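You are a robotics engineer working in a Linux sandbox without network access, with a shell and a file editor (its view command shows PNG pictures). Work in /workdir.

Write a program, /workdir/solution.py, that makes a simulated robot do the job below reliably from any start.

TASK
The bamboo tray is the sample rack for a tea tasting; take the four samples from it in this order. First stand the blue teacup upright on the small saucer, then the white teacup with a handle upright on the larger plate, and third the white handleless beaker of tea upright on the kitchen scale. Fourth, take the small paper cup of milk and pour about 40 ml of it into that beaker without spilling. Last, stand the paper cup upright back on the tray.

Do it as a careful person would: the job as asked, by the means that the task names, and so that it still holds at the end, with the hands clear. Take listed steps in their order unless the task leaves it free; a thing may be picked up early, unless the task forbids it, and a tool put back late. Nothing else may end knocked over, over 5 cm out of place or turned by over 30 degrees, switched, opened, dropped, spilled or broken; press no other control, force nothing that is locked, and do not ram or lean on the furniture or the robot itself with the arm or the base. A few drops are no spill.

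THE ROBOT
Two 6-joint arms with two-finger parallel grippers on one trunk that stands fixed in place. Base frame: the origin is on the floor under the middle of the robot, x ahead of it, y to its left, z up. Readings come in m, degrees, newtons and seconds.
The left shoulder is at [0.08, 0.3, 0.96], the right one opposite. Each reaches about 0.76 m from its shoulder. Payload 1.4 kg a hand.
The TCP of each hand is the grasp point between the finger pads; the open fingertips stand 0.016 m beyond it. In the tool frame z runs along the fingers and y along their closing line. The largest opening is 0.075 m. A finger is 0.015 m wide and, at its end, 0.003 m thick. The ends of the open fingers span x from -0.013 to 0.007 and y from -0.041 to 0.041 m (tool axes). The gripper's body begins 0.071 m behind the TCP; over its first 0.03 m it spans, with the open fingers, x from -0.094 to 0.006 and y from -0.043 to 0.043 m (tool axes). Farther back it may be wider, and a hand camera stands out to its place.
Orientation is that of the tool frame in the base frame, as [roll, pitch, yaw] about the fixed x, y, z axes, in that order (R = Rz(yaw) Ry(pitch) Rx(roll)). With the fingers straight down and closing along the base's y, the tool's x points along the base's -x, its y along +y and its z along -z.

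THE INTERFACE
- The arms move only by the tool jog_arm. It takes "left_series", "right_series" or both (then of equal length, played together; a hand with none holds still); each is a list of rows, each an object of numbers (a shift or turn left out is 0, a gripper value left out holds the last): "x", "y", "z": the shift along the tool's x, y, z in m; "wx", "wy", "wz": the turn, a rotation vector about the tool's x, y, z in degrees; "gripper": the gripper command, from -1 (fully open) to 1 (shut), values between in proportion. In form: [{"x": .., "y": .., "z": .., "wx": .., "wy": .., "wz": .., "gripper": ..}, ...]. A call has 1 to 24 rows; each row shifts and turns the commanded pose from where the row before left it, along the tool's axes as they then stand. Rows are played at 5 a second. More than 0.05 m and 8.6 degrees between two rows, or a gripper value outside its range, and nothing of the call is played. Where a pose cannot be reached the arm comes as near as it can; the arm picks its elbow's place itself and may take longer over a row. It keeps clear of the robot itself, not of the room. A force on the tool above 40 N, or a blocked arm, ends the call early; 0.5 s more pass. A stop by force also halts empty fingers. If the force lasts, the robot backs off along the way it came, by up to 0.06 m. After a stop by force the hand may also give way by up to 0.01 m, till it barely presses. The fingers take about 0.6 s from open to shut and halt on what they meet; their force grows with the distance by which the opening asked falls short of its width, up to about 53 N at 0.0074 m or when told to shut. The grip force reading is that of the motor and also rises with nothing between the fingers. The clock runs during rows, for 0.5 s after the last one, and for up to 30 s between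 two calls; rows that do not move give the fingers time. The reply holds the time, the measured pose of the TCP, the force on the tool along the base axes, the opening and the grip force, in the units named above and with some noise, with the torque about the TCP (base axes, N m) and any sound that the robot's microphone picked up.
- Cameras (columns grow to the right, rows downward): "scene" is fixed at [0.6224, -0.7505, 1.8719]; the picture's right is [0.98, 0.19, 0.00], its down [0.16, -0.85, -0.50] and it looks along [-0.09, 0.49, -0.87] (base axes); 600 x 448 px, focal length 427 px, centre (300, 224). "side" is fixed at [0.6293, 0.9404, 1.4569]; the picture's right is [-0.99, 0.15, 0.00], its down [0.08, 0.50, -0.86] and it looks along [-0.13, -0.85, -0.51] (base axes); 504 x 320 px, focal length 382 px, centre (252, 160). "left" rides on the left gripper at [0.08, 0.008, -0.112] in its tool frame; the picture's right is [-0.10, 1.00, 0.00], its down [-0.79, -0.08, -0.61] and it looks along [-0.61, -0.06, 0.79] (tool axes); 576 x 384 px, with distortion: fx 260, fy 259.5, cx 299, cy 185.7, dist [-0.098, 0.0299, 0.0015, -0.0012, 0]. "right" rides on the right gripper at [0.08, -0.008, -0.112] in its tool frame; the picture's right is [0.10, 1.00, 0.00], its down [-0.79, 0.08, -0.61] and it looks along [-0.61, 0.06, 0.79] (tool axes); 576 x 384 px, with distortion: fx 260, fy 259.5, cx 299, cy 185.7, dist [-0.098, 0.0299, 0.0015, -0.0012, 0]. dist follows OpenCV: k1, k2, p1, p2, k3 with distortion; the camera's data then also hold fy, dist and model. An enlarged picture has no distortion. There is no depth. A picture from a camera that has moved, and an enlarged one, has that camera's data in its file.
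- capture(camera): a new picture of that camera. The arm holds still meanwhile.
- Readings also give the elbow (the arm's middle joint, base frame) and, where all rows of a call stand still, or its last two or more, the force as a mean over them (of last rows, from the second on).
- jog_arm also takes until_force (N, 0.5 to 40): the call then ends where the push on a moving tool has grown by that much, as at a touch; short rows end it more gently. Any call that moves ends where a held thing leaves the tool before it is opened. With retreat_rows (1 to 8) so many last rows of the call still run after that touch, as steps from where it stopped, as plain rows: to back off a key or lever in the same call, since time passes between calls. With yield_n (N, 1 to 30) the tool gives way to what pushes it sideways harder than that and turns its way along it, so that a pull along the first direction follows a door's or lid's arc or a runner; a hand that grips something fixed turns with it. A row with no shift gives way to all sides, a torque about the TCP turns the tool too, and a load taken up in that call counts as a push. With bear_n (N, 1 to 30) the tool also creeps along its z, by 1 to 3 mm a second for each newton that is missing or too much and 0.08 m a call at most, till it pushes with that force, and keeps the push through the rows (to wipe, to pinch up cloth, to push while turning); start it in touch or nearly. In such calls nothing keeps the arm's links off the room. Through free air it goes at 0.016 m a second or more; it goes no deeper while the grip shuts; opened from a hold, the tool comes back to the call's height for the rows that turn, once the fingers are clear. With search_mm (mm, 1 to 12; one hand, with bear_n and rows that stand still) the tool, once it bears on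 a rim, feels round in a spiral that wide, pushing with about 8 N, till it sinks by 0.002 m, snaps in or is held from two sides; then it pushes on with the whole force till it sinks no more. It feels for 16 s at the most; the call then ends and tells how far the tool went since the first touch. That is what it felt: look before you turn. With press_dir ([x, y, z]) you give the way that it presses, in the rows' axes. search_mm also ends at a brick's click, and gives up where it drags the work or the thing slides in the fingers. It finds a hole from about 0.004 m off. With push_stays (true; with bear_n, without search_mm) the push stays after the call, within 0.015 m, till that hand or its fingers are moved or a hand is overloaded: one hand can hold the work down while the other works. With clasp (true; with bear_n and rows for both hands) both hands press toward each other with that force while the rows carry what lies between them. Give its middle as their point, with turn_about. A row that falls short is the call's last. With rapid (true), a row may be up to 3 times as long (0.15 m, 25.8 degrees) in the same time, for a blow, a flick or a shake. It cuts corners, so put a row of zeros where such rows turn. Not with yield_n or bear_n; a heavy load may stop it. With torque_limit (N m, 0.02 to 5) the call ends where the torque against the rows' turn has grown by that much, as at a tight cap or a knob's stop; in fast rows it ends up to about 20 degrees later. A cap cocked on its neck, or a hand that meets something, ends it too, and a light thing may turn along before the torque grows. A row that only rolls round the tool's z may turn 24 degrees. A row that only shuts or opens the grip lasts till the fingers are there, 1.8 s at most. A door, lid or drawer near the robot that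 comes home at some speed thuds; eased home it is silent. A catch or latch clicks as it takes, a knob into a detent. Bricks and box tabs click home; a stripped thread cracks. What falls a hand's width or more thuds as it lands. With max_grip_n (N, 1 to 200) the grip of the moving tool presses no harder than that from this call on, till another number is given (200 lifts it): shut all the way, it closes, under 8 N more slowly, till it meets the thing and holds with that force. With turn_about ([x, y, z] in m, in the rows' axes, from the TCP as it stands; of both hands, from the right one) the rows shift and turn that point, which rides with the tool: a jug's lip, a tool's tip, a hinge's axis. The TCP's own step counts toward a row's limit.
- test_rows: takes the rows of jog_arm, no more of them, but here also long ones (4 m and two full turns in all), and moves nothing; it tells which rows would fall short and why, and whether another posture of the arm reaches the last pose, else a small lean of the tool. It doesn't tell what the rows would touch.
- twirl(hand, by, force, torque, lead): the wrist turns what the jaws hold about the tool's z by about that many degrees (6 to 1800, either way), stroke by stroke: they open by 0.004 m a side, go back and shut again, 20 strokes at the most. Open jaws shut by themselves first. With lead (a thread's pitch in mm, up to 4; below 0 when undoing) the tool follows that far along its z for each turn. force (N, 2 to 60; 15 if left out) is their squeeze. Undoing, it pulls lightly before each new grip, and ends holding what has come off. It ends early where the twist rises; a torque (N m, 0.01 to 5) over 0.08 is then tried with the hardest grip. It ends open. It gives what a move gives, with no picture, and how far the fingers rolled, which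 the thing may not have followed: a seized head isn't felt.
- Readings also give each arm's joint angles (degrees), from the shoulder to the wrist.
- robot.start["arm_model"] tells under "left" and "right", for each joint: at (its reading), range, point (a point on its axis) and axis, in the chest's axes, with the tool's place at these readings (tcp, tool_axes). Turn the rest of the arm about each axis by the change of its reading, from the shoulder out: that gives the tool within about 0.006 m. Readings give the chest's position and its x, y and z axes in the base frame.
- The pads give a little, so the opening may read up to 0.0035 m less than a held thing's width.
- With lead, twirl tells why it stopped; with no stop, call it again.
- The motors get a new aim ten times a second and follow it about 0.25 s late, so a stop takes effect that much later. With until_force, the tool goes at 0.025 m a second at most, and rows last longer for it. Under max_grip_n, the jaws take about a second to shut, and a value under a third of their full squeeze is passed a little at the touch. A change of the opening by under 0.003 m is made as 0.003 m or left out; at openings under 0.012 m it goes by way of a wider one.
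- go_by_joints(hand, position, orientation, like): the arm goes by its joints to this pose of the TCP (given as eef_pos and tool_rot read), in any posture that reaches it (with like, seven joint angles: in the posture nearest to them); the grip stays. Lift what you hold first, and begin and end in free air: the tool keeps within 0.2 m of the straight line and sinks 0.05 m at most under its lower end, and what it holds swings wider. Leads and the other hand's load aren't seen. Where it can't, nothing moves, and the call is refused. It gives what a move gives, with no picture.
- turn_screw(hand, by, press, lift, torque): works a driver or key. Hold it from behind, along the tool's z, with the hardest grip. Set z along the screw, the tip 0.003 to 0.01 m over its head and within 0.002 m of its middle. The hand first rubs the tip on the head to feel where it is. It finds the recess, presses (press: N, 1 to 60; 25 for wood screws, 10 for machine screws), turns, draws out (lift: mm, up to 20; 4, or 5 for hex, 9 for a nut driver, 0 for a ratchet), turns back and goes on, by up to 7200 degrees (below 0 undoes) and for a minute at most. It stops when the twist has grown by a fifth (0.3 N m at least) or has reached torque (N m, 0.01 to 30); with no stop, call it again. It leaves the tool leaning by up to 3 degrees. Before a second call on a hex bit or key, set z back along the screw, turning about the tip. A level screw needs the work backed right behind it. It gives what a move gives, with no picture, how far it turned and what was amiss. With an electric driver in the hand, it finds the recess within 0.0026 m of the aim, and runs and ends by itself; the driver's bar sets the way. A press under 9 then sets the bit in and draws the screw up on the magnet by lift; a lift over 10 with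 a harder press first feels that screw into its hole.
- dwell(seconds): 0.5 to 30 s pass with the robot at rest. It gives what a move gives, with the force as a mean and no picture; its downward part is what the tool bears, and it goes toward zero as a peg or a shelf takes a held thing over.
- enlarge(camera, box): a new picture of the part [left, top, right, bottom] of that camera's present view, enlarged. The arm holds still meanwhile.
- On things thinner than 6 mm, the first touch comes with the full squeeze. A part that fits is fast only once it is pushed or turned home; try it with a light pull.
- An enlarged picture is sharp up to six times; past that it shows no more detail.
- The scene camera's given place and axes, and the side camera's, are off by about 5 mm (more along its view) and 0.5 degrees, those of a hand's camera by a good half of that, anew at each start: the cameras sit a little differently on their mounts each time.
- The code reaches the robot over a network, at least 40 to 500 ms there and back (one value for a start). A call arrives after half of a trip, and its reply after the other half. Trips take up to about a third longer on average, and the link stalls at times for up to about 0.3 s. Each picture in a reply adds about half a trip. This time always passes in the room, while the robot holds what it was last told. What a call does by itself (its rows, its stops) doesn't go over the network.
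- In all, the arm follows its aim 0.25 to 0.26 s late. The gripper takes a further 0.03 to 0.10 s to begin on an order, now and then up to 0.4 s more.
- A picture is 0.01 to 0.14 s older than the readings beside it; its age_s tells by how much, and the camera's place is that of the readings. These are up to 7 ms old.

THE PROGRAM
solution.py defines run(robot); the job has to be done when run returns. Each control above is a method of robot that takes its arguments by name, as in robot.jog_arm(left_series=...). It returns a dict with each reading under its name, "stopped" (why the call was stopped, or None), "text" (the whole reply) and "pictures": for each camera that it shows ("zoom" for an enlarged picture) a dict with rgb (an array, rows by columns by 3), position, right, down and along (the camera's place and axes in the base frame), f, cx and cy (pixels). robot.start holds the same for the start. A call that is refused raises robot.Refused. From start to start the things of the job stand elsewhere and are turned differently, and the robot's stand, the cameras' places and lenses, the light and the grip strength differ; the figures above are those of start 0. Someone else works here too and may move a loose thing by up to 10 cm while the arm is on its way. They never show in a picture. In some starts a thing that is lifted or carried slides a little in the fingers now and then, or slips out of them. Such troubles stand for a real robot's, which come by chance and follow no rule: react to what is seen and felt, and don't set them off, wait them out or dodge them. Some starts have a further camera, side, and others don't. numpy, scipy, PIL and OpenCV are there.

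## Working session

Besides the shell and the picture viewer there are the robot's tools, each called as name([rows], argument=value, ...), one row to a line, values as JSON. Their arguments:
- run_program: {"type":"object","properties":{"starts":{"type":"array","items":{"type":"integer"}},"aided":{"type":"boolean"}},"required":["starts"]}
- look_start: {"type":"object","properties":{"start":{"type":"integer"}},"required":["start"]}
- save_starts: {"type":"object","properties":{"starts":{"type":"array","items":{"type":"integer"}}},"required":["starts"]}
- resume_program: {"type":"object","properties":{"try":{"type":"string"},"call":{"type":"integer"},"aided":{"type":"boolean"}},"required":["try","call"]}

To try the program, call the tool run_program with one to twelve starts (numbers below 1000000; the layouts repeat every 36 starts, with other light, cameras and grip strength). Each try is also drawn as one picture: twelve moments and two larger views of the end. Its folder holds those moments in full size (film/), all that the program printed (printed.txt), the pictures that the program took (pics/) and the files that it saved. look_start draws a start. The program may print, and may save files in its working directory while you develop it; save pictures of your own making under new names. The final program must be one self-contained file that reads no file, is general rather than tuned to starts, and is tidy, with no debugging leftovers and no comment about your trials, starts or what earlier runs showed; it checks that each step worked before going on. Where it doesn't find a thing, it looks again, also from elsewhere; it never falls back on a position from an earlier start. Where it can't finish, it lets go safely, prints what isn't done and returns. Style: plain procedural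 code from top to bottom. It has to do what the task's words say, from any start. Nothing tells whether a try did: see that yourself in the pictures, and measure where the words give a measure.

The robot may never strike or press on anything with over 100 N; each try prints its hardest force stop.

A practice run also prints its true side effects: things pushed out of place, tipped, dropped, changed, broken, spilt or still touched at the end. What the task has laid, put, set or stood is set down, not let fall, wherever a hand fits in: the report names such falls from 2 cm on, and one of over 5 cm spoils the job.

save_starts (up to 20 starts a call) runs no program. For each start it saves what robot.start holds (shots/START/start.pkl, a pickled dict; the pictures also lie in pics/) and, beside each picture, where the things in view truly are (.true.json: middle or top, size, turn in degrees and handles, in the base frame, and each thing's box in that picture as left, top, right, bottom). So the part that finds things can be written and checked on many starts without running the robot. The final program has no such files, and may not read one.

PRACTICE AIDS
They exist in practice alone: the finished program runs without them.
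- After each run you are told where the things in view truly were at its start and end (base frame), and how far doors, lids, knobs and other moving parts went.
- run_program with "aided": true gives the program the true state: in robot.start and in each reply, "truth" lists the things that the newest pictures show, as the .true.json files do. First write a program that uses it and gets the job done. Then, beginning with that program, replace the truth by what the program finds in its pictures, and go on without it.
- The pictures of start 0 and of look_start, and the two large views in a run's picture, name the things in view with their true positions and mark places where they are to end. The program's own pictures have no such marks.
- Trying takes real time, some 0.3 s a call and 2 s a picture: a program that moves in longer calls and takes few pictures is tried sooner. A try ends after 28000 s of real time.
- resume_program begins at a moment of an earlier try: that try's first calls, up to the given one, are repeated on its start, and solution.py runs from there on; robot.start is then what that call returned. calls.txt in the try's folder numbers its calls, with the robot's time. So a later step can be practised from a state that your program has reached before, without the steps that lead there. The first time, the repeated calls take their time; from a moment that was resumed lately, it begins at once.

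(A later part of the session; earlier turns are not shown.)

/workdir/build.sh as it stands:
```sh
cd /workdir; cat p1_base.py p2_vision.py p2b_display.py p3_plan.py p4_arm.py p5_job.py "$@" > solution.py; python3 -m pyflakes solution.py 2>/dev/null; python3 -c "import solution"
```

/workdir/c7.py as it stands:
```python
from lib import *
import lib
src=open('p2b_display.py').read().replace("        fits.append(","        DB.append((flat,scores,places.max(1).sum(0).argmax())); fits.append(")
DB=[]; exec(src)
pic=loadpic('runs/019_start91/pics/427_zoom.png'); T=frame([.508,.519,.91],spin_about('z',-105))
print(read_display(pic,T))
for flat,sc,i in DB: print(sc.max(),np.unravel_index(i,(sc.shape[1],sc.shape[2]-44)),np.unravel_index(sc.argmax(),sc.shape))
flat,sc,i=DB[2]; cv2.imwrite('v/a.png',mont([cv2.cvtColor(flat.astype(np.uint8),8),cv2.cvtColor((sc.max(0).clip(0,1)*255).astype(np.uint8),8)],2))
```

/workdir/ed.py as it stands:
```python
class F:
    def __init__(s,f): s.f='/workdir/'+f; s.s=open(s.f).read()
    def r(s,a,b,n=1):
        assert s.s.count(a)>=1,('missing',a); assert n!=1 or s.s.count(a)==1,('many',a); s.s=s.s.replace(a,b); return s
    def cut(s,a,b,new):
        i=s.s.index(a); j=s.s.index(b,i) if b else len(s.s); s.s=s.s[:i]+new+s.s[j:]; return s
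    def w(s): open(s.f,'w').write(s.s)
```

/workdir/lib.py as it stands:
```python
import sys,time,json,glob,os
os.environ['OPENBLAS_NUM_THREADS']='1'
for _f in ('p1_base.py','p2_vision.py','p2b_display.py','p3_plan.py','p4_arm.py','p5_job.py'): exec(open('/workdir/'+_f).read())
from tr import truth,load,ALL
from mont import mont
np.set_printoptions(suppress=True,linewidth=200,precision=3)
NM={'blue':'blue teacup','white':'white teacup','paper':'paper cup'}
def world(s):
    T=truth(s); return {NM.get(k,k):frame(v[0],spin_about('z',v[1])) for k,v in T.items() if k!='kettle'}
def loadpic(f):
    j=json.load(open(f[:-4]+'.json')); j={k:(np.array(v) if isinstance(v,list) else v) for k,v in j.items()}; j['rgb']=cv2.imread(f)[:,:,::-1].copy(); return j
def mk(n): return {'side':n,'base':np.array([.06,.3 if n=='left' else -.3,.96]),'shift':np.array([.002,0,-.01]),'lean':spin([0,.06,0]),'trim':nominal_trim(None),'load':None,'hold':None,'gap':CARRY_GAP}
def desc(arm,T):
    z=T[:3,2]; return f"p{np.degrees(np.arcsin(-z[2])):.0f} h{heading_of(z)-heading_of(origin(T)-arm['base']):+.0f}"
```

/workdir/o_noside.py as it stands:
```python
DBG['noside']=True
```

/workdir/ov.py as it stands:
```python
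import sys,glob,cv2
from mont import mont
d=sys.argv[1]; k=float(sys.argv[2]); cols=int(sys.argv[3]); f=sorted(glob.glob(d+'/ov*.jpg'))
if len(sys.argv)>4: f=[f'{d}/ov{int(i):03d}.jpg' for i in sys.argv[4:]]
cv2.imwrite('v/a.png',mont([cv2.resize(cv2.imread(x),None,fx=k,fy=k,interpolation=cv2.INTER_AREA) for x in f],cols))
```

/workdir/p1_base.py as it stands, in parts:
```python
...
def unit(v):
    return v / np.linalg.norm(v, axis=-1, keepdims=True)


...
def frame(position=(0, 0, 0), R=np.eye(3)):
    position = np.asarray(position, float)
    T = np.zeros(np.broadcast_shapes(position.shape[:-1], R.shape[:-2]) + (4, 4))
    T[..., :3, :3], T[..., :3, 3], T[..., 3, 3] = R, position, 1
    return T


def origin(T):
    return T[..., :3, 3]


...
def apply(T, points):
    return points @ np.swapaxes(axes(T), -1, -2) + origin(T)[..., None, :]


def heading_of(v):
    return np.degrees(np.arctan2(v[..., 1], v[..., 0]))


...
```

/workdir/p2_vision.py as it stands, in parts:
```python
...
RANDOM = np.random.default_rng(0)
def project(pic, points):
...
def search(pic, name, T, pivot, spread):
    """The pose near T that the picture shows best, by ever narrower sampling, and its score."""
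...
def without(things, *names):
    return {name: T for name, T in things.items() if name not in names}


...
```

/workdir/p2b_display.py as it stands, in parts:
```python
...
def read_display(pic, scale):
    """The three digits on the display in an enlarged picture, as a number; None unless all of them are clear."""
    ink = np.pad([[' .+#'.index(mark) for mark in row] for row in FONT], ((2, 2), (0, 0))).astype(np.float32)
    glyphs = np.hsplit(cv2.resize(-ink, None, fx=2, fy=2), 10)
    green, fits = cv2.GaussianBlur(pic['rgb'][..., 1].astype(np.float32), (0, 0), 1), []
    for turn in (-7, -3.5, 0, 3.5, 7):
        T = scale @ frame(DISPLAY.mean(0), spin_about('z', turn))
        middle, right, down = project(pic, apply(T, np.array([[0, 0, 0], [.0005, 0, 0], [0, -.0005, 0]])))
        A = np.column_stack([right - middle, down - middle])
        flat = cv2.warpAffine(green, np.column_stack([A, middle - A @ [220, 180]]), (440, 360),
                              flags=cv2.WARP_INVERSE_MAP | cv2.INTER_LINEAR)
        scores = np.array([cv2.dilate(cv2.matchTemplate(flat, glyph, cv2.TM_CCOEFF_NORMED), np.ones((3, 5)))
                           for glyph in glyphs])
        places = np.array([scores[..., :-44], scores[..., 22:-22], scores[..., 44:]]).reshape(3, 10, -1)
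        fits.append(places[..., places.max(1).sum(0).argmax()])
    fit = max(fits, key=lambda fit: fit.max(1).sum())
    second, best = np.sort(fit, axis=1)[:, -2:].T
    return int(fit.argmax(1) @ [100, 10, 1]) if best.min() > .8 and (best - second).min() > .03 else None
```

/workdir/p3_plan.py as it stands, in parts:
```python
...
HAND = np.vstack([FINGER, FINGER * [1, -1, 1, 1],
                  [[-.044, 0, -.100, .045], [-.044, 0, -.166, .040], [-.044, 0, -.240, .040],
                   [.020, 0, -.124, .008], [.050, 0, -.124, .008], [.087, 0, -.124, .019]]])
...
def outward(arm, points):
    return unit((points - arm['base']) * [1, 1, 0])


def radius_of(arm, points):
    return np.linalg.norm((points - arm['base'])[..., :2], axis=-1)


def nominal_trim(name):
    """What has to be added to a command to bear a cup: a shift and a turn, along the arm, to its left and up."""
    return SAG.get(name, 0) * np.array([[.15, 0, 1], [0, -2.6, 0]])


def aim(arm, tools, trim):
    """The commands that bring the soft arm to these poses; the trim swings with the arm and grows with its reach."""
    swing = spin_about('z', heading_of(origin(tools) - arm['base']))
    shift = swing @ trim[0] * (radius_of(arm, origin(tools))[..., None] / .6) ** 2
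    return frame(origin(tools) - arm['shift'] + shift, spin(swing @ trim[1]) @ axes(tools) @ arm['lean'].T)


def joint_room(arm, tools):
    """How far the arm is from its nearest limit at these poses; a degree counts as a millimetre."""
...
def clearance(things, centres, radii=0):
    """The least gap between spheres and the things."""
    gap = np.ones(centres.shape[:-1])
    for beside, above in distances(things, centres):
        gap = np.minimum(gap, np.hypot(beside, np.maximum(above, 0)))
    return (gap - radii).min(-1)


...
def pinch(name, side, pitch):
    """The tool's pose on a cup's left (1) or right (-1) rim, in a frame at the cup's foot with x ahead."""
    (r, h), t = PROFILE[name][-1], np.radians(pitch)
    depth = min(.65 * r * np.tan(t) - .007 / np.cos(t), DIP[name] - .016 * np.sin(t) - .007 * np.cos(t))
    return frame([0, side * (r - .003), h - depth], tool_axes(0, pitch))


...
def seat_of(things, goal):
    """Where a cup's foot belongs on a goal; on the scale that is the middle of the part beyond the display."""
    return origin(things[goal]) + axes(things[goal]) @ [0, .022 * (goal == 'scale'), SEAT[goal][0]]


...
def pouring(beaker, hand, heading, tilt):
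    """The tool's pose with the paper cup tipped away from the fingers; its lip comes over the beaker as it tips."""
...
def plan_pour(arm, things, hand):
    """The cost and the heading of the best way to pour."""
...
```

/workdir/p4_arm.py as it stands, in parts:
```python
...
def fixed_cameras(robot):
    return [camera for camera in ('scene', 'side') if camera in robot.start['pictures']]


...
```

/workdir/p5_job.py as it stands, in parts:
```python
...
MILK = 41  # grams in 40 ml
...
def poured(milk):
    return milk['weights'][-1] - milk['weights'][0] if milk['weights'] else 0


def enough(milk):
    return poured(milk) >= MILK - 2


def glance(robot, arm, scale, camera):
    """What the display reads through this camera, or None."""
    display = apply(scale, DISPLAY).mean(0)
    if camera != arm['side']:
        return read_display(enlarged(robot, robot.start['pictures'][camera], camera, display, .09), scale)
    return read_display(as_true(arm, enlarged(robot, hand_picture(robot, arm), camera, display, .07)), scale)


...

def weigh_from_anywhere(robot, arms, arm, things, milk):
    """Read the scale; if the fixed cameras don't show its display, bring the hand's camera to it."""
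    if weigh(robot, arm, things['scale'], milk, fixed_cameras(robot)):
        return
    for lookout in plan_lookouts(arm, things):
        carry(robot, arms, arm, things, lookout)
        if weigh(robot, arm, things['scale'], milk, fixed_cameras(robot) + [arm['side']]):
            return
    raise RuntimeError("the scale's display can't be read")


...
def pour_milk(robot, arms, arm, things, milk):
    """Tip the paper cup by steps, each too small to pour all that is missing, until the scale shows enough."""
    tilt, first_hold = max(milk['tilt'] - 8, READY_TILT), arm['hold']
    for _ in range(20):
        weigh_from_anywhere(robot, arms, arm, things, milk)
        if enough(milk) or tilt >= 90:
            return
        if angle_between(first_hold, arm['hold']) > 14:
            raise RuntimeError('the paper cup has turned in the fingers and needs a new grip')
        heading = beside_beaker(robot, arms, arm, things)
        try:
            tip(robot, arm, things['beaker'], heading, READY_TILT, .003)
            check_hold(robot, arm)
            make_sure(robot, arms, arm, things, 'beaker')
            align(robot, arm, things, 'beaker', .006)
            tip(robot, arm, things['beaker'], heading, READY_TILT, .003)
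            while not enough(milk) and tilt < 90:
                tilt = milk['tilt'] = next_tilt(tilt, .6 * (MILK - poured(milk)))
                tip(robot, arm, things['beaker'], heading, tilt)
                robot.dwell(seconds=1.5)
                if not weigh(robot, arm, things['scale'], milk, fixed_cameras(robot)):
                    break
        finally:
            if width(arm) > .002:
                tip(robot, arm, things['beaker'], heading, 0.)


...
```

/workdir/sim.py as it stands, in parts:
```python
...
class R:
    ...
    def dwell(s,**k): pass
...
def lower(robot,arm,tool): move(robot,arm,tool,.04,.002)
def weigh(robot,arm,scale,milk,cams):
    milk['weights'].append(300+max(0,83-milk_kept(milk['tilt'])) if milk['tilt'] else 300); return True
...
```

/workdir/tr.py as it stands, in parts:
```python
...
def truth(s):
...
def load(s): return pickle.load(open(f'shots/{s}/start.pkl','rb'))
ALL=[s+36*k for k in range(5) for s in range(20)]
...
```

View /workdir/v/a.png

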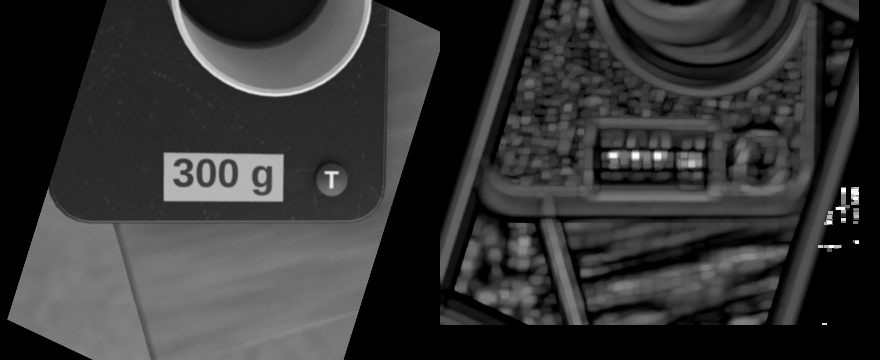

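```bash
cd /workdir; python3 - <<'E'
from ed import F
F('p2b_display.py').r('''        scores = np.array([cv2.dilate(''','''        flat += RANDOM.standard_normal(flat.shape, np.float32)  # a blank patch would match anything
        scores = np.array([cv2.dilate(''').w()
f=F('p5_job.py')
f.cut('def weigh(robot','def weigh_from_anywhere','''def weigh(robot, arm, scale, milk, cameras, pouring_now=False):
    """Note the scale's reading once it is steady; gives up if no camera shows a likely one or a pour has to stop."""
    weights = milk['weights']
    for camera in sorted(cameras, key=lambda camera: camera != milk['camera']):
        readings = []
        while len(readings) < 20:
            grams = glance(robot, arm, scale, camera)
            if grams is None or (weights and not -10 < grams - weights[-1] < 60):
                break
            if pouring_now and grams - weights[0] >= MILK - 3:
                return False
            readings.append(grams)
            if readings[-3:] == [grams] * 3:
                weights.append(grams)
                milk['camera'] = camera
                return True
            robot.dwell(seconds=.5)
    return False


''')
f.r("return poured(milk) >= MILK - 2","return poured(milk) >= MILK - 3")
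f.r('''                robot.dwell(seconds=1.5)
                if not weigh(robot, arm, things['scale'], milk, fixed_cameras(robot)):''','''                if not weigh(robot, arm, things['scale'], milk, fixed_cameras(robot), True):''')
f.r("while not enough(milk) and tilt < 90:","while tilt < 90:")
f.w()
E
sed -i 's/def weigh(robot,arm,scale,milk,cams):/def weigh(robot,arm,scale,milk,cams,now=0):\n    if now and 83-milk_kept(milk["tilt"])>=38: return False/' sim.py
python3 c7.py; python3 sim.py 3; grep -h "glance" runs/01[459]_*/log.txt | awk '{print $4, ($5=="None"?"None":"ok")}' | sort | uniq -c; grep -c "TRUTH MOVED blue" runs/01[459]_*/log.txt | tr '\n' ' '; grep -h -B1 -A3 "shut" runs/019_start91/log.txt | cut -c1-200 | head -20
```

```text
300
0.9607408 (np.int64(158), np.int64(170)) (np.int64(0), np.int64(156), np.int64(192))
0.98141825 (np.int64(156), np.int64(171)) (np.int64(0), np.int64(154), np.int64(215))
0.97993803 (np.int64(154), np.int64(171)) (np.int64(0), np.int64(154), np.int64(193))
0.9583489 (np.int64(154), np.int64(172)) (np.int64(0), np.int64(155), np.int64(216))
0.9283697 (np.int64(153), np.int64(172)) (np.int64(0), np.int64(155), np.int64(216))
3  r45 r32 l40 l45 side-1 hid0 room 14 gap 12 cgap 19 x 441 z 937 calls 187 4s [] None travel<pick | white teacup tray 19
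     39 scene None
    257 scene ok
      8 side None
     41 side ok
runs/014_start10/log.txt:1 runs/014_start11/log.txt:0 runs/014_start14/log.txt:1 runs/014_start15/log.txt:0 runs/014_start3/log.txt:1 runs/014_start7/log.txt:0 runs/015_start16/log.txt:1 runs/015_start17/log.txt:0 runs/015_start18/log.txt:0 runs/015_start19/log.txt:0 runs/015_start8/log.txt:0 runs/015_start9/log.txt:1 runs/019_start17/log.txt:1 runs/019_start74/log.txt:1 runs/019_start76/log.txt:0 runs/019_start91/log.txt:2 [38 72s]   TRUTH MOVED blue teacup [ 7  2 -6]
[38 72s]  shut r room 62 p[426  16 978] pitch 46 lag[ 5 -3  3] r[-0.7 -0.6 -0.5] w5.5
[43 77s]   sight ov5 blue teacup d [10 -1  7] tilt [-0.7 -3. ] q0.87 s0.73 
[43 77s]  hold r room 62 p[426  16 989] pitch 45 lag[ -7  -6 -12] r[-0.9  2.9  0.1] w5.5 cup[455 -15 935] tilt 3.0 true[460 -10 931] 2
[43 77s] PUT saucer
--
[137 225s]   TRUTH MOVED blue teacup [ 9  5 -5]
[137 225s]  shut r room 62 p[429  19 981] pitch 45 lag[ 3 -2  5] r[ 0.  -1.  -0.4] w4.8
[141 230s]   sight ov22 blue teacup d [9 1 7] tilt [-0.2 -1.9] q0.85 s0.75 
[141 230s]  hold r room 63 p[428  18 993] pitch 44 lag[ -6  -4 -14] r[-0.8  3.2  0.1] w4.8 cup[455 -11 934] tilt 1.9 true[463  -5 930] 2
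[141 230s] PUT saucer
--
[214 352s]   shift [-2 -8 -6] lean [-1.9  2.   1.9]
[219 360s]  shut r room 29 p[578  16 976] pitch 42 lag[ 4 -6 -5] r[-1.3 -0.1 -1. ] w6.0
[221 362s]   sight ov35 white teacup d [ 4 -3  6] tilt [ 0.5 -1.1] q0.89 s0.73 
[221 362s]  hold r room 25 p[574  14 983] pitch 42 lag[ -6  -4 -23] r[-1.1  4.   0.1] w6.0 cup[596 -17 929] tilt 1.2 true[598 -13 924] 2
[221 362s] PUT plate
--
[298 487s]   shift [-4 -1 -9] lean [-2.5  3.2  2.4]
[303 496s]  shut l room 48 p[607 197 982] pitch 46 lag[ 0  0 -6] r[-0.1  0.8  0. ] w6.9
```

```bash
cd /workdir; python3 - <<'E'
import glob,re,numpy as np
R={}
for f in sorted(glob.glob('runs/01[459]_*/log.txt')):
    L=open(f).read().splitlines()
    for i,l in enumerate(L):
        m=re.search(r'shut (\w) room -?\d+ p\[(.*?)\] pitch (\d+)',l)
        if m:
            n=re.search(r'sight ov\d+ (.*?) d \[(.*?)\] tilt \[(.*?)\]',L[i+1])
            if not n: continue
            p=np.array(m[2].split(),float); d=np.array(n[2].split(),float); a=np.arctan2(p[1]-(300 if m[1]=='l' else -300),p[0]-60); c,s=np.cos(a),np.sin(a); t=np.array(n[3].split(),float)
            R.setdefault(n[1],[]).append([int(m[3]),c*d[0]+s*d[1],-s*d[0]+c*d[1],d[2],c*t[0]+s*t[1],-s*t[0]+c*t[1]])
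np.set_printoptions(precision=1,suppress=True)
for n,v in R.items(): print(n,len(v),np.mean(v,0),np.std(v,0))
E
```

```text
blue teacup 18 [45.3  4.6 -4.8  5.6 -1.5 -0.5] [0.4 1.4 1.2 1.3 1.1 0.8]
white teacup 17 [34.   3.7 -2.2  3.1 -0.3 -1.6] [4.2 1.9 2.  2.  1.6 1.1]
beaker 18 [41.7 -1.3 -0.   0.2  0.5  0.9] [3.8 1.8 1.  1.  0.9 0.9]
paper cup 16 [42.5  1.1  1.2  1.4  0.2 -1.8] [2.8 1.3 1.7 1.7 0.9 0.6]
```

```bash
cd /workdir; python3 - <<'E'
from lib import *
print(*[f"{s}:{origin(world(s)['scale'])[:2].round(2)}{truth(s)['scale'][1]:.0f}" for s in range(20)])
E
cat > o_own.py <<'E'
# fixed cameras can't read the display; the scene camera misses a flat thing in the first survey
_g=glance
def glance(robot,arm,scale,camera): return _g(robot,arm,scale,camera) if camera==arm['side'] else None
_rc=recognise
def recognise(pic,things,names,*a):
    first=not things; lost=_rc(pic,things,names,*a)
    if first:
        for n in ('scale','saucer'): things.pop(n); lost.append(n)
    return lost
E
sh build.sh dbg.py o_own.py o_noside.py
```

```text
0:[0.65 0.37]-4 1:[0.73 0.43]124 2:[0.59 0.42]-46 3:[0.52 0.44]-109 4:[0.6  0.44]59 5:[0.62 0.43]126 6:[0.5  0.43]89 7:[0.62 0.4 ]-68 8:[0.43 0.51]2 9:[0.5  0.45]14 10:[0.49 0.45]-42 11:[0.7  0.32]113 12:[0.45 0.41]-167 13:[0.71 0.37]109 14:[0.57 0.5 ]-17 15:[0.57 0.45]84 16:[0.65 0.4 ]-116 17:[0.46 0.43]72 18:[0.57 0.42]-100 19:[0.51 0.52]-105
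```

run_program(starts=[109,120,114,108], aided=true)

```text
start 109: the program ran to its end; ended at 751 s after 539 calls; force stops 0; side effects: small cup is still touched; picture: runs/020_start109/film.png
truly, at the start (base frame, m): teacup middle [0.5, -0.022, 0.947], turned -90.0 degrees; saucer middle [0.431, -0.273, 0.918], turned 178.0 degrees; teacup middle [0.65, -0.022, 0.947], turned -90.0 degrees; side plate middle [0.725, -0.29, 0.92], turned -145.0 degrees; china beaker middle [0.65, 0.16, 0.955], turned 90.0 degrees; kitchen scale middle [0.731, 0.434, 0.919], turned 124.0 degrees; small paper cup middle [0.5, 0.16, 0.965], turned 90.0 degrees; bamboo tray middle [0.58, 0.07, 0.918], turned 90.0 degrees; left crockery cupboard door middle [0.427, 0.354, 0.51], turned to 0.0 degrees (shut 0.0, open 108.0); right crockery cupboard door middle [0.427, -0.094, 0.51], turned to 0.0 degrees (shut 0.0, open 108.0)
truly, at the end (base frame, m): teacup middle [0.431, -0.288, 0.945], turned -85.0 degrees; saucer middle [0.431, -0.273, 0.918], turned 178.0 degrees; teacup middle [0.716, -0.305, 0.947], turned -106.0 degrees; side plate middle [0.725, -0.29, 0.92], turned -145.0 degrees; china beaker middle [0.688, 0.418, 0.967], turned 122.0 degrees; kitchen scale middle [0.731, 0.434, 0.919], turned 124.0 degrees; small paper cup middle [0.654, 0.566, 0.977], turned 80.0 degrees; bamboo tray middle [0.581, 0.067, 0.918], turned 91.0 degrees; kitchen scale tare button middle [0.772, 0.528, 0.929], slid to -0.0 (shut 0.0, open 0.002); vacuum flask middle [0.858, 0.18, 1.036], turned -90.0 degrees; flask cup middle [0.858, 0.18, 1.142], turned -90.0 degrees; kettle switch middle [0.601, -0.717, 0.948], turned to 0.0 degrees (shut 0.0,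 open 14.0)
truly, parts that move: left crockery cupboard door turns from 0 (shut) to 108 (open) degrees: 0 at the start, 0 to 0 on the way, 0 at the end; right crockery cupboard door turns from 0 (shut) to 108 (open) degrees: 0 at the start, 0 to 0 on the way, 0 at the end; kettle lid turns from 0 (shut) to 82 (open) degrees: -0 at the start, -0 to -0 on the way, -0 at the end; kitchen scale tare button slides from 0 (shut) to 2 (open) mm: -0 at the start, -0 to -0 on the way, -0 at the end; kettle switch turns from 0 (shut) to 14 (open) degrees: 0 at the start, 0 to 0 on the way, 0 at the end
[37]   TRUTH MOVED blue teacup [ 7  3 -4]
Interrupted: the paper cup is not in the fingers.
Interrupted: the paper cup is not in the fingers.
Interrupted: the paper cup has no clear way.
[399] PUT BACK
Interrupted: the left arm stopped short: out of reach.
[533] PUT BACK
Interrupted: the paper cup has no clear way.
[534] PUT BACK
Interrupted: the paper cup has no clear way.
[535] PUT BACK
Interrupted: the paper cup has no clear way.
[536] PUT BACK
Interrupted: the paper cup has no clear way.
[537] PUT BACK
Interrupted: the paper cup has no clear way.
[538] PUT BACK
Interrupted: the paper cup has no clear way.
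The scale gained 0 g of milk.
Not done: the paper cup is not in its place on the tray.
Not done: the beaker has less than 40 ml of milk.
[539] END real 1273 blue [-1 -2  4] t0 white[-5 -3  6] t0 beake[-43 -16  18] t0 paper[ 73 499  14] t5

start 120: the program ran to its end; ended at 1304 s after 1154 calls; force stops 0; side effects: none; picture: runs/020_start120/film.png
truly, at the start (base frame, m): teacup middle [0.45, -0.072, 0.947], turned -90.0 degrees; saucer middle [0.474, -0.26, 0.918], turned 83.0 degrees; teacup middle [0.6, -0.072, 0.947], turned -90.0 degrees; side plate middle [0.74, -0.382, 0.92], turned 173.0 degrees; china beaker middle [0.6, 0.11, 0.955], turned 90.0 degrees; kitchen scale middle [0.447, 0.41, 0.919], turned -167.0 degrees; small paper cup middle [0.45, 0.11, 0.965], turned 90.0 degrees; bamboo tray middle [0.53, 0.02, 0.918], turned 90.0 degrees; kitchen scale tare button middle [0.374, 0.482, 0.929], slid to -0.0 (shut 0.0, open 0.002); kettle switch middle [0.551, -0.767, 0.948], turned to 0.0 degrees (shut 0.0, open 14.0)
truly, at the end (base frame, m): teacup middle [0.472, -0.274, 0.945], turned -100.0 degrees; saucer middle [0.474, -0.26, 0.918], turned 83.0 degrees; teacup middle [0.721, -0.4, 0.947], turned -105.0 degrees; side plate middle [0.74, -0.382, 0.92], turned 173.0 degrees; china beaker middle [0.456, 0.392, 0.967], turned 125.0 degrees; kitchen scale middle [0.447, 0.41, 0.919], turned -167.0 degrees; small paper cup middle [0.529, 0.01, 0.965], turned 74.0 degrees; bamboo tray middle [0.53, 0.02, 0.918], turned 90.0 degrees; kitchen scale tare button middle [0.374, 0.482, 0.929], slid to -0.0 (shut 0.0, open 0.002)
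truly, parts that move: kitchen scale tare button slides from 0 (shut) to 2 (open) mm: -0 at the start, -0 to -0 on the way, -0 at the end; kettle switch turns from 0 (shut) to 14 (open) degrees: 0 at the start, 0 to 0 on the way, 0 at the end; kettle lid turns from 0 (shut) to 82 (open) degrees: -0 at the start, -0 to -0 on the way, -0 at the end
The scale gained 41 g of milk.
[1154] END real 2509 blue [ 0 -1  4] t0 white[-16  -5   6] t0 beake[  9 -18  18] t0 paper[ -1 -10   6] t0

start 114: the program ran to its end; ended at 691 s after 588 calls; force stops 0; side effects: small cup is still touched; picture: runs/020_start114/film.png
truly, at the start (base frame, m): teacup middle [0.5, -0.022, 0.947], turned -90.0 degrees; saucer middle [0.479, -0.259, 0.918], turned -51.0 degrees; teacup middle [0.65, -0.022, 0.947], turned -90.0 degrees; side plate middle [0.699, -0.392, 0.92], turned -103.0 degrees; china beaker middle [0.65, 0.16, 0.955], turned 90.0 degrees; kitchen scale middle [0.502, 0.429, 0.919], turned 89.0 degrees; small paper cup middle [0.5, 0.16, 0.965], turned 90.0 degrees; bamboo tray middle [0.58, 0.07, 0.918], turned 90.0 degrees; kitchen scale tare button middle [0.589, 0.482, 0.929], slid to -0.0 (shut 0.0, open 0.002); left crockery cupboard door middle [0.427, 0.354, 0.51], turned to 0.0 degrees (shut 0.0, open 108.0); right crockery cupboard door middle [0.427, -0.094, 0.51], turned to 0.0 degrees (shut 0.0, open 108.0)
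truly, at the end (base frame, m): teacup middle [0.476, -0.269, 0.945], turned -102.0 degrees; saucer middle [0.479, -0.259, 0.918], turned -51.0 degrees; teacup middle [0.692, -0.399, 0.947], turned -121.0 degrees; side plate middle [0.699, -0.392, 0.92], turned -103.0 degrees; china beaker middle [0.486, 0.424, 0.967], turned 121.0 degrees; kitchen scale middle [0.502, 0.429, 0.919], turned 89.0 degrees; small paper cup middle [0.575, 0.527, 0.991], turned 84.0 degrees; bamboo tray middle [0.58, 0.07, 0.918], turned 90.0 degrees; kitchen scale tare button middle [0.589, 0.482, 0.929], slid to -0.0 (shut 0.0, open 0.002); vacuum flask middle [0.858, 0.18, 1.036], turned -90.0 degrees
truly, parts that move: kitchen scale tare button slides from 0 (shut) to 2 (open) mm: -0 at the start, -0 to -0 on the way, -0 at the end; left crockery cupboard door turns from 0 (shut) to 108 (open) degrees: 0 at the start, 0 to 0 on the way, 0 at the end; right crockery cupboard door turns from 0 (shut) to 108 (open) degrees: 0 at the start, 0 to 0 on the way, 0 at the end; kettle lid turns from 0 (shut) to 82 (open) degrees: -0 at the start, -0 to -0 on the way, -0 at the end
Interrupted: the paper cup has no clear way.
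[579] PUT BACK
Interrupted: the paper cup has no clear way.
[580] PUT BACK
Interrupted: the paper cup has no clear way.
[581] PUT BACK
Interrupted: the paper cup has no clear way.
[582] PUT BACK
Interrupted: the paper cup has no clear way.
[583] PUT BACK
Interrupted: the paper cup has no clear way.
[584] PUT BACK
Interrupted: the paper cup has no clear way.
[585] PUT BACK
Interrupted: the paper cup has no clear way.
[586] PUT BACK
Interrupted: the paper cup has no clear way.
[587] PUT BACK
Interrupted: the paper cup has no clear way.
The scale gained 0 g of milk.
Not done: the paper cup is not in its place on the tray.
Not done: the beaker has less than 40 ml of milk.
[588] END real 1231 blue [0 3 4] t0 white[0 4 6] t0 beake[-16  -5  18] t0 paper[ -5 457  28] t4

start 108: the program ran to its end; ended at 2424 s after 2507 calls; force stops 0; side effects: none; picture: runs/020_start108/film.png
truly, at the start (base frame, m): teacup middle [0.5, -0.122, 0.947], turned -90.0 degrees; saucer middle [0.44, -0.416, 0.918], turned -84.0 degrees; teacup middle [0.65, -0.122, 0.947], turned -90.0 degrees; side plate middle [0.666, -0.452, 0.92], turned 138.0 degrees; china beaker middle [0.65, 0.06, 0.955], turned 90.0 degrees; kitchen scale middle [0.654, 0.374, 0.919], turned -4.0 degrees; small paper cup middle [0.5, 0.06, 0.965], turned 90.0 degrees; bamboo tray middle [0.58, -0.03, 0.918], turned 90.0 degrees; left crockery cupboard door middle [0.427, 0.254, 0.51], turned to 0.0 degrees (shut 0.0, open 108.0); kitchen scale tare button middle [0.703, 0.284, 0.929], slid to -0.0 (shut 0.0, open 0.002); right crockery cupboard door middle [0.427, -0.194, 0.51], turned to 0.0 degrees (shut 0.0, open 108.0)
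truly, at the end (base frame, m): teacup middle [0.432, -0.424, 0.945], turned -115.0 degrees; saucer middle [0.44, -0.416, 0.918], turned -84.0 degrees; teacup middle [0.663, -0.446, 0.947], turned -128.0 degrees; side plate middle [0.666, -0.452, 0.92], turned 138.0 degrees; china beaker middle [0.644, 0.389, 0.967], turned 122.0 degrees; kitchen scale middle [0.654, 0.374, 0.919], turned -4.0 degrees; small paper cup middle [0.576, 0.067, 0.965], turned 89.0 degrees; bamboo tray middle [0.58, -0.03, 0.918], turned 90.0 degrees
truly, parts that move: left crockery cupboard door turns from 0 (shut) to 108 (open) degrees: 0 at the start, 0 to 0 on the way, 0 at the end; kitchen scale tare button slides from 0 (shut) to 2 (open) mm: -0 at the start, -0 to -0 on the way, -0 at the end; right crockery cupboard door turns from 0 (shut) to 108 (open) degrees: 0 at the start, 0 to 0 on the way, 0 at the end; kettle lid turns from 0 (shut) to 82 (open) degrees: -0 at the start, -0 to -0 on the way, -0 at the end; kettle switch turns from 0 (shut) to 14 (open) degrees: 0 at the start, 0 to 0 on the way, 0 at the end
Interrupted: the scale's display can't be read.
[484] PUT BACK
Interrupted: the beaker is out of reach for pouring.
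[984] PUT BACK
Interrupted: the scale's display can't be read.
[1400] PUT BACK
Interrupted: the scale's display can't be read.
[1851] PUT BACK
[1916]   in_place ov235 paper cup False q0.95 s0.94 [0 3 3]
Interrupted: the paper cup may have been moved.
[1930]   in_place ov237 paper cup False q0.96 s0.94 [0 3 3]
Interrupted: the beaker is out of reach for pouring.
[2160] PUT BACK
Interrupted: the beaker is out of reach for pouring.
[2438] PUT BACK
[2499]   in_place ov309 paper cup False q0.97 s0.92 [-1 -1  0]
Interrupted: the paper cup may have been moved.
The scale gained 0 g of milk.
Not done: the beaker has less than 40 ml of milk.
[2507] END real 5315 blue [-3  4  4] t0 white[ 5 16  6] t0 beake[-10  15  18] t0 paper[-4 97  6] t0
```

```bash
cd /workdir
grep -n -A14 "PICK paper" runs/020_start109/log.txt | grep -v step | cut -c1-190 | head -50
```

```text
130:[257 363s] PICK paper cup
131-[263 373s]   sight ov37 paper cup d [0 3 1] tilt [0.9 0.2] q0.82 s0.60 
132-[263 373s]   shift [-1 12  2] lean [ 0.8 -0.4 -1.5]
133-[269 382s]   sight ov38 paper cup d [2 3 0] tilt [ 0.3 -0.1] q1.00 s0.54 
134-[269 382s]   shift [-2 10  3] lean [ 0.9 -0.4 -1.8]
135-[272 388s]  shut l room 47 p[ 491  133 1012] pitch 21 lag[ 1 -1  8] r[-0.5 -1.3  0.4] w7.5
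136-[276 392s]   sight ov39 paper cup d [12 -4  0] tilt [-1.5 -3.7] q0.97 s0.56 
137-[276 392s]  hold l room 50 p[ 490  133 1021] pitch 21 lag[ -5   0 -15] r[ 0.5  2.4 -0.2] w4.8 cup[509 164 925] tilt 4.0 true[507 155 919] 7
138-[276 392s] LOOKOUTS 3
140-[287 410s] survey ov40 lost [] tray[0 8] plate[2 5] scale[ 1 14] sauce[-1  0] blue [-1  4] white[3 3] beake[ 1 13] paper[-1 14]
141:[287 410s] PICK paper cup
142-[293 421s]   sight ov41 paper cup d [-4 -4  2] tilt [0.5 0.8] q0.79 s0.63 
143-[293 421s]   shift [ 0 15  1] lean [ 1.  -1.3 -2.1]
144-[299 429s]   sight ov42 paper cup d [ 3  2 -3] tilt [-0.4  0. ] q1.00 s0.54 
145-[299 429s]   shift [-3 13  3] lean [ 0.9 -1.2 -1.8]
146-[302 436s]  shut l room 49 p[ 495  134 1014] pitch 21 lag[ 0 -1  9] r[-0.2 -1.5  0. ] w6.3
147-[305 439s]   sight ov43 paper cup d [11 -3  2] tilt [-0.2 -4.4] q1.00 s0.54 
148-[305 439s]  hold l room 52 p[ 495  135 1022] pitch 21 lag[ -4   2 -14] r[ 0.6  2.3 -0.3] w5.1 cup[512 167 926] tilt 4.4 true[509 155 923] 5
149-[305 439s] LOOKOUTS 3
151-[308 442s]   sight ov44 paper cup d [ 0 -1  0] tilt [-0.4 -0.6] q1.00 s0.56 
152-[308 442s]  hold l room 57 p[ 494  134 1023] pitch 25 lag[-6  1 -5] r[ 0.9  1.2 -0. ] w5.1 cup[505 167 927] tilt 0.7 true[504 153 926] 1
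--
157:[321 463s] PICK paper cup
158-[327 473s]   sight ov46 paper cup d [ 8 -6  3] tilt [0.5 0.4] q0.76 s0.66 
159-[327 473s]   shift [-12  20   0] lean [ 1.  -1.7 -2.2]
160-[333 481s]   sight ov47 paper cup d [-8  5 -3] tilt [-0.5 -0.5] q1.00 s0.51 
161-[333 481s]   shift [-3 15  3] lean [ 0.9 -1.2 -1.8]
162-[337 490s]  shut l room 53 p[ 536  177 1015] pitch 19 lag[1 0 3] r[ 0.2 -0.6  0.1] w5.7
163-[340 493s]   sight ov48 paper cup d [ 6 -3  1] tilt [-1.1 -3.1] q1.00 s0.53 
164-[340 493s]  hold l room 56 p[ 535  178 1022] pitch 20 lag[ -4   3 -17] r[ 0.4  2.4 -0.1] w5.4 cup[546 209 924] tilt 3.3 true[544 196 921] 4
165-[340 493s] LOOKOUTS 3
167-[342 495s]   sight ov49 paper cup d [ 1  0 -1] tilt [-0.5  0.1] q1.00 s0.56 
168-[342 495s]  hold l room 62 p[ 534  177 1036] pitch 23 lag[ -4   1 -11] r[ 0.3  1.8 -0.1] w5.4 cup[541 211 937] tilt 0.5 true[541 197 938] 1
--
245:[460 645s] PICK paper cup
246-[466 656s]   sight ov64 paper cup d [16 -3  1] tilt [-0.7  0.4] q0.68 s0.67 
247-[466 656s]   shift [-19  16   1] lean [ 0.6 -1.4 -1.1]
248-[472 664s]   sight ov65 paper cup d [2 4 0] tilt [ 0.2 -0.1] q0.72 s0.54 
249-[472 664s]   shift [-21  13   1] lean [ 0.7 -1.3 -1.3]
250-[479 676s]  shut l room 57 p[ 533  175 1004] pitch 21 lag[ 7  0 27] r[-0.1 -4.4  0.2] w12.6
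251-[483 681s]   sight ov66 paper cup d [ 6 -6 -3] tilt [-5.5 -2. ] q0.63 s0.59 
252-[483 681s]  hold l room 61 p[ 531  176 1012] pitch 22 lag[ -5  -1 -15] r[ 0.2  2.6 -0.4] w6.3 cup[546 201 920] tilt 5.9 true[562 192 916] 12
253-[483 681s] LOOKOUTS 3
255-[486 685s]   sight ov67 paper cup d [5 2 0] tilt [ 1.4 -3.8] q0.71 s0.59 
256-[486 685s]  hold l room 67 p[ 530  176 1027] pitch 25 lag[-6  3 -8] r[ 0.1  1.8 -0.2] w6.3 cup[546 213 938] tilt 4.0 true[559 199 933] 10
```

```bash
cd /workdir; for s in 114 108 120; do echo $s; grep -A3000 "PICK paper" runs/020_start$s/log.txt | grep "glance\|LOOK\|tip\|PUT\|rejected\|REJ" | awk '{if($3=="glance")printf "%s ",$5; else if($3=="tip") printf "t%s ",$4; else printf "%s%s ",$3,$4}' | cut -c1-700; echo; done; grep "PICK paper" -A400 runs/020_start114/log.txt | grep " hold\|glance\|LOOK" | cut -c1-170 | awk 'NR%4==0' | tail -14
```

```text
114
LOOKOUTS3 300 300 300 t36.0 t36.0 t43.0 t0.0 LOOKOUTS3 300 300 300 t36.0 t36.0 t49.0 t0.0 LOOKOUTS3 300 300 300 t36.0 t36.0 t54.2 t0.0 LOOKOUTS3 300 300 300 PUTBACK PUTBACK PUTBACK PUTBACK PUTBACK PUTBACK PUTBACK PUTBACK PUTBACK 

108
LOOKOUTS3 None 300 300 300 t36.0 t36.0 t43.0 t0.0 LOOKOUTS3 None None None PUTBACK LOOKOUTS3 300 300 300 t36.0 t36.0 t43.0 t0.0 LOOKOUTS3 300 300 300 t36.0 t36.0 t49.0 t0.0 LOOKOUTS3 None 300 300 None 300 300 300 t36.0 t36.0 t54.2 t0.0 LOOKOUTS3 None 300 300 300 PUTBACK LOOKOUTS3 300 300 300 t36.0 t36.0 t51.7 t0.0 LOOKOUTS3 None None 300 300 300 t36.0 t36.0 t56.5 t0.0 LOOKOUTS3 None None None PUTBACK LOOKOUTS3 300 300 300 t36.0 t36.0 t53.8 t0.0 LOOKOUTS3 None None 300 300 300 t36.0 t36.0 t58.4 t0.0 LOOKOUTS3 None None None PUTBACK LOOKOUTS3 300 300 300 t36.0 t36.0 t55.4 t0.0 LOOKOUTS3 None None 300 300 300 PUTBACK LOOKOUTS3 300 300 300 t36.0 t36.0 t52.8 t0.0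 LOOKOUTS3 None None 300 300 300 P

120
LOOKOUTS3 300 300 300 t36.0 t36.0 t43.0 t0.0 LOOKOUTS3 300 300 300 t36.0 t36.0 t49.0 t0.0 LOOKOUTS3 300 300 300 t36.0 t36.0 t54.2 t0.0 LOOKOUTS3 300 300 300 t36.0 t36.0 t58.8 t0.0 LOOKOUTS3 300 300 300 t36.0 t36.0 t63.5 t0.0 LOOKOUTS3 309 309 309 t36.0 t36.0 t67.5 t0.0 LOOKOUTS3 326 326 326 t36.0 t36.0 t69.5 t0.0 LOOKOUTS3 337 337 337 t36.0 t36.0 t70.1 t0.0 LOOKOUTS3 341 341 341 PUTtray 

[286 360s]  hold l room 52 p[ 541  194 1022] pitch 47 lag[-6  0 -5] r[0.1 1.1 0.4] w5.3 cup[550 226 936] tilt 0.3 true[536 232 936] 1
[315 392s]   glance left 300
[332 408s]  hold l room 40 p[ 573  437 1041] pitch 47 lag[ -2   2 -15] r[-0.9  2.1  0.2] w5.3 cup[580 470 954] tilt 0.4 true[565 472 951] 3
[365 450s] LOOKOUTS 3
[390 476s]  hold l room 20 p[ 575  467 1042] pitch 47 lag[-5 -2 -5] r[-0.2  1.1  0.7] w5.0 cup[587 501 955] tilt 0.7 true[576 503 956] 3
[410 495s]  hold l room 9 p[ 563  498 1026] pitch 48 lag[ -4  -2 -17] r[-0.9  2.5  0.4] w5.0 cup[577 528 938] tilt 1.0 true[567 530 938] 5
[439 529s]  hold l room 52 p[ 528  321 1083] pitch 37 lag[ -1   0 -11] r[0.2 2.5 0.1] w5.0 cup[539 302 992] tilt 35.7 true[519 336 968] 35
[466 561s]  hold l room 36 p[ 589  404 1042] pitch 48 lag[-5 -1 -6] r[-0.4  0.8  0.5] w4.8 cup[594 438 955] tilt 0.5 true[586 446 954] 2
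[491 584s]   glance left 300
[521 617s]  hold l room 45 p[ 568  312 1025] pitch 49 lag[ -3   0 -15] r[-0.5  2.2 -0. ] w4.8 cup[563 346 937] tilt 0.5 true[554 361 938] 1
[547 653s]  hold l room 45 p[ 582  338 1023] pitch 49 lag[-7 -2 -7] r[-0.4  1.3  0.6] w4.8 cup[580 372 936] tilt 0.2 true[571 383 937] 1
[576 682s]   glance left 300
```

```bash
cd /workdir; cat > c8.py <<'E'
from lib import *
DIG=np.array([[x,y,.018] for x in(-.025,-.008,.009) for y in(-.079,-.093)])
def hid(W,cam,seat,pic):
    P=apply(W['scale'],DIG); B={'beaker':frame(seat)}
    L=P[:,None]+np.arange(0,.25,.005)[:,None]*unit(cam-P)[:,None]
    px=project(pic,P); h,w=pic['rgb'].shape[:2]
    return clearance(B,L).min()<.003 or (px<0).any() or (px>[w,h]).any()
rows=[]
for s in ALL:
    W=world(s); st=load(s); arm=mk('left'); o=[]
    def seats(opts):
        for x,y in opts:
            p=apply(W['scale'],np.array([[x,y,.018]]))[0]; 
            yield p
    p0=seat_of(W,'scale'); p0=p0-outward(arm,p0)*np.clip(radius_of(arm,p0)-.6,0,.028)
    now=[hid(W,st['pictures'][c]['position'],p0,st['pictures'][c]) for c in('scene','side')]
    opts=[p for p in seats([(x,y) for x in(-.03,0,.03) for y in(0,.025,.05)]) if radius_of(arm,p)<max(.6,radius_of(arm,p0)+.003)]+[p0]
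    H=np.array([[hid(W,st['pictures'][c]['position'],p,st['pictures'][c]) for c in('scene','side')] for p in opts])
    rows.append([now[0],now[1],all(now),H[:,0].all(),H.all()]); 
    if all(now): print(s,end=' ')
print(); print('scene,side,both hidden now; scene,both hidden at best seat',np.mean(rows,0))
P=np.array([load(s)['pictures']['side']['position'] for s in ALL]); print(np.percentile(P,[0,10,50,90,100],axis=0))
E
python3 c8.py; sed -n 136,156p runs/020_start109/log.txt | cut -c1-150 | grep -v "survey\|shift"; python3 ov.py runs/020_start109 .55 4 38 39 43 44 48 64 65 66
```

```text
108 
scene,side,both hidden now; scene,both hidden at best seat [0.08 0.26 0.01 0.05 0.  ]
[[ 0.137 -1.007  1.26 ]
 [ 0.409  0.961  1.291]
 [ 0.63   1.061  1.432]
 [ 0.79   1.657  1.644]
 [ 0.873  1.765  1.782]]
[276 392s]   sight ov39 paper cup d [12 -4  0] tilt [-1.5 -3.7] q0.97 s0.56 
[276 392s]  hold l room 50 p[ 490  133 1021] pitch 21 lag[ -5   0 -15] r[ 0.5  2.4 -0.2] w4.8 cup[509 164 925] tilt 4.0 true[507 155 919] 7
[276 392s] LOOKOUTS 3
[278 396s]    step [503 166 925] miss [0 0 3] w1.5
[287 410s] PICK paper cup
[293 421s]   sight ov41 paper cup d [-4 -4  2] tilt [0.5 0.8] q0.79 s0.63 
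[299 429s]   sight ov42 paper cup d [ 3  2 -3] tilt [-0.4  0. ] q1.00 s0.54 
[302 436s]  shut l room 49 p[ 495  134 1014] pitch 21 lag[ 0 -1  9] r[-0.2 -1.5  0. ] w6.3
[305 439s]   sight ov43 paper cup d [11 -3  2] tilt [-0.2 -4.4] q1.00 s0.54 
[305 439s]  hold l room 52 p[ 495  135 1022] pitch 21 lag[ -4   2 -14] r[ 0.6  2.3 -0.3] w5.1 cup[512 167 926] tilt 4.4 true[509 155 923] 5
[305 439s] LOOKOUTS 3
[307 442s]    step [505 167 925] miss [ 0 -1  1] w5.1
[308 442s]   sight ov44 paper cup d [ 0 -1  0] tilt [-0.4 -0.6] q1.00 s0.56 
[308 442s]  hold l room 57 p[ 494  134 1023] pitch 25 lag[-6  1 -5] r[ 0.9  1.2 -0. ] w5.1 cup[505 167 927] tilt 0.7 true[504 153 926] 1
[309 445s]    step [517 181 925] miss [-2 -1 -1] w5.1
[311 447s]    step [529 199 935] miss [ 0 -2  1] w5.1
[312 449s]    step [536 215 935] miss [ 1 -1  2] w1.2
```

View /workdir/v/a.png

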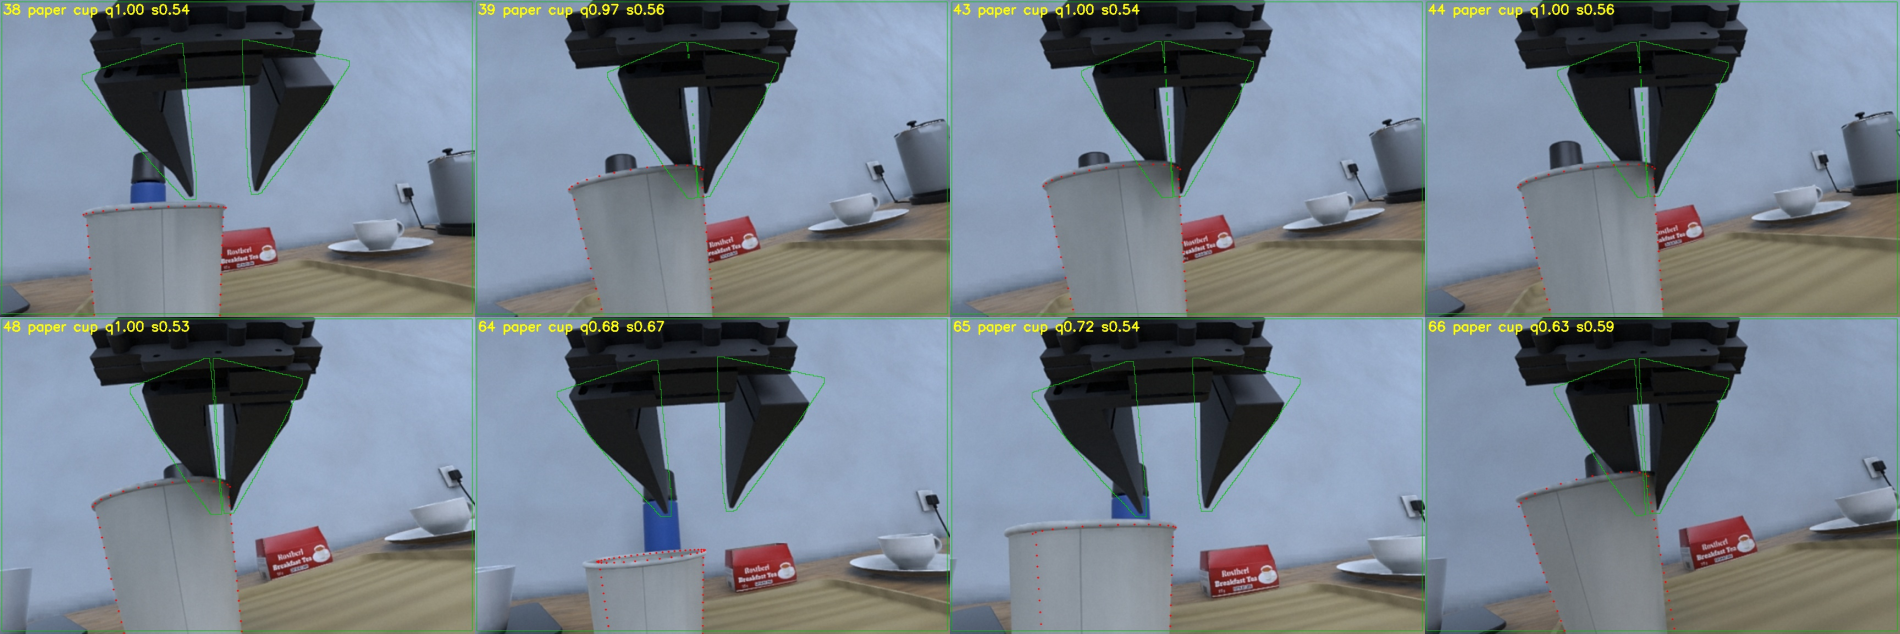

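```bash
cd /workdir; sed -n '53,57p' runs/019_start76/calls.txt | cut -c1-250; cat > c9.py <<'E'
from lib import *
W=world(1); arm=mk('left'); arm['cameras']=np.array([load(109)['pictures']['scene']['position']])
W['beaker']=frame([.688,.418,.928]); W.pop('blue teacup'); W.pop('white teacup')
th=without(W,'paper cup'); tilts=np.arange(0,91,15.)
for side in(-1,1):
  for pitch in(22,30,38,46):
    hand=pinch('paper cup',side,pitch); print(side,pitch,np.round(plan_pour(arm,W,hand),1))
    for turn in (-60,-45,-30,-15) if side<0 else (15,30,45,60):
        T=pouring(W['beaker'],hand,heading_of(origin(W['beaker'])-arm['base'])+turn,tilts)
        if pitch in(30,46): print('    ',turn,(joint_room(arm,aim(arm,T,nominal_trim('paper cup')))*1000).round(),(clearance(th,apply(T,HAND[:,:3]),HAND[:,3])*1000).round())
E
python3 c9.py
```

```text
53 79.8 s jog_arm
54 81.6 s jog_arm
55 82.6 s jog_arm
56 83.5 s jog_arm
57 84.5 s jog_arm
-1 22 [ 0.1 -7.4]
-1 30 [2.2 4.6]
     -60 [  30.  -11.  -69. -130. -183. -219. -236.] [65. 64. 64. 67. 71. 61. 55.]
     -45 [ 46.  29. -11. -51. -79. -81. -51.] [65. 64. 64. 67. 71. 61. 55.]
     -30 [ 53.  41.  16.  -8. -20. -16. -13.] [65. 64. 64. 67. 71. 61. 55.]
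     -15 [45. 33. 23. 14. 12. 20. 24.] [65. 64. 64. 67. 71. 61. 55.]
-1 38 [  inf -37.4]
-1 46 [  inf -37.4]
     -60 [  -1.  -62. -123. -185. -233. -259. -272.] [63. 62. 63. 65. 69. 63. 55.]
     -45 [  12.  -35.  -83. -134. -180. -217. -237.] [63. 62. 63. 65. 69. 63. 55.]
     -30 [   5.  -25.  -55.  -84. -105. -104.  -55.] [63. 62. 63. 65. 69. 63. 55.]
     -15 [-18. -31. -42. -52. -52. -35. -18.] [63. 62. 63. 65. 69. 63. 55.]
1 22 [ 0.  10.6]
1 30 [ 0.2 16.6]
     15 [45. 33. 23. 14. 12. 20. 24.] [65. 64. 64. 67. 71. 61. 55.]
     30 [ 53.  41.  16.  -7. -20. -16. -13.] [65. 64. 64. 67. 71. 61. 55.]
     45 [ 46.  29. -11. -51. -79. -81. -51.] [65. 64. 64. 67. 71. 61. 55.]
     60 [  30.  -11.  -68. -130. -183. -219. -236.] [65. 64. 64. 67. 71. 61. 55.]
1 38 [  inf -37.4]
1 46 [  inf -37.4]
     15 [-18. -31. -42. -52. -52. -35. -18.] [63. 62. 63. 65. 69. 63. 55.]
     30 [   4.  -25.  -55.  -84. -104. -103.  -54.] [63. 62. 63. 65. 69. 63. 55.]
     45 [  12.  -35.  -83. -134. -179. -217. -237.] [63. 62. 63. 65. 69. 63. 55.]
     60 [  -1.  -62. -123. -185. -232. -258. -272.] [63. 62. 63. 65. 69. 63. 55.]
```

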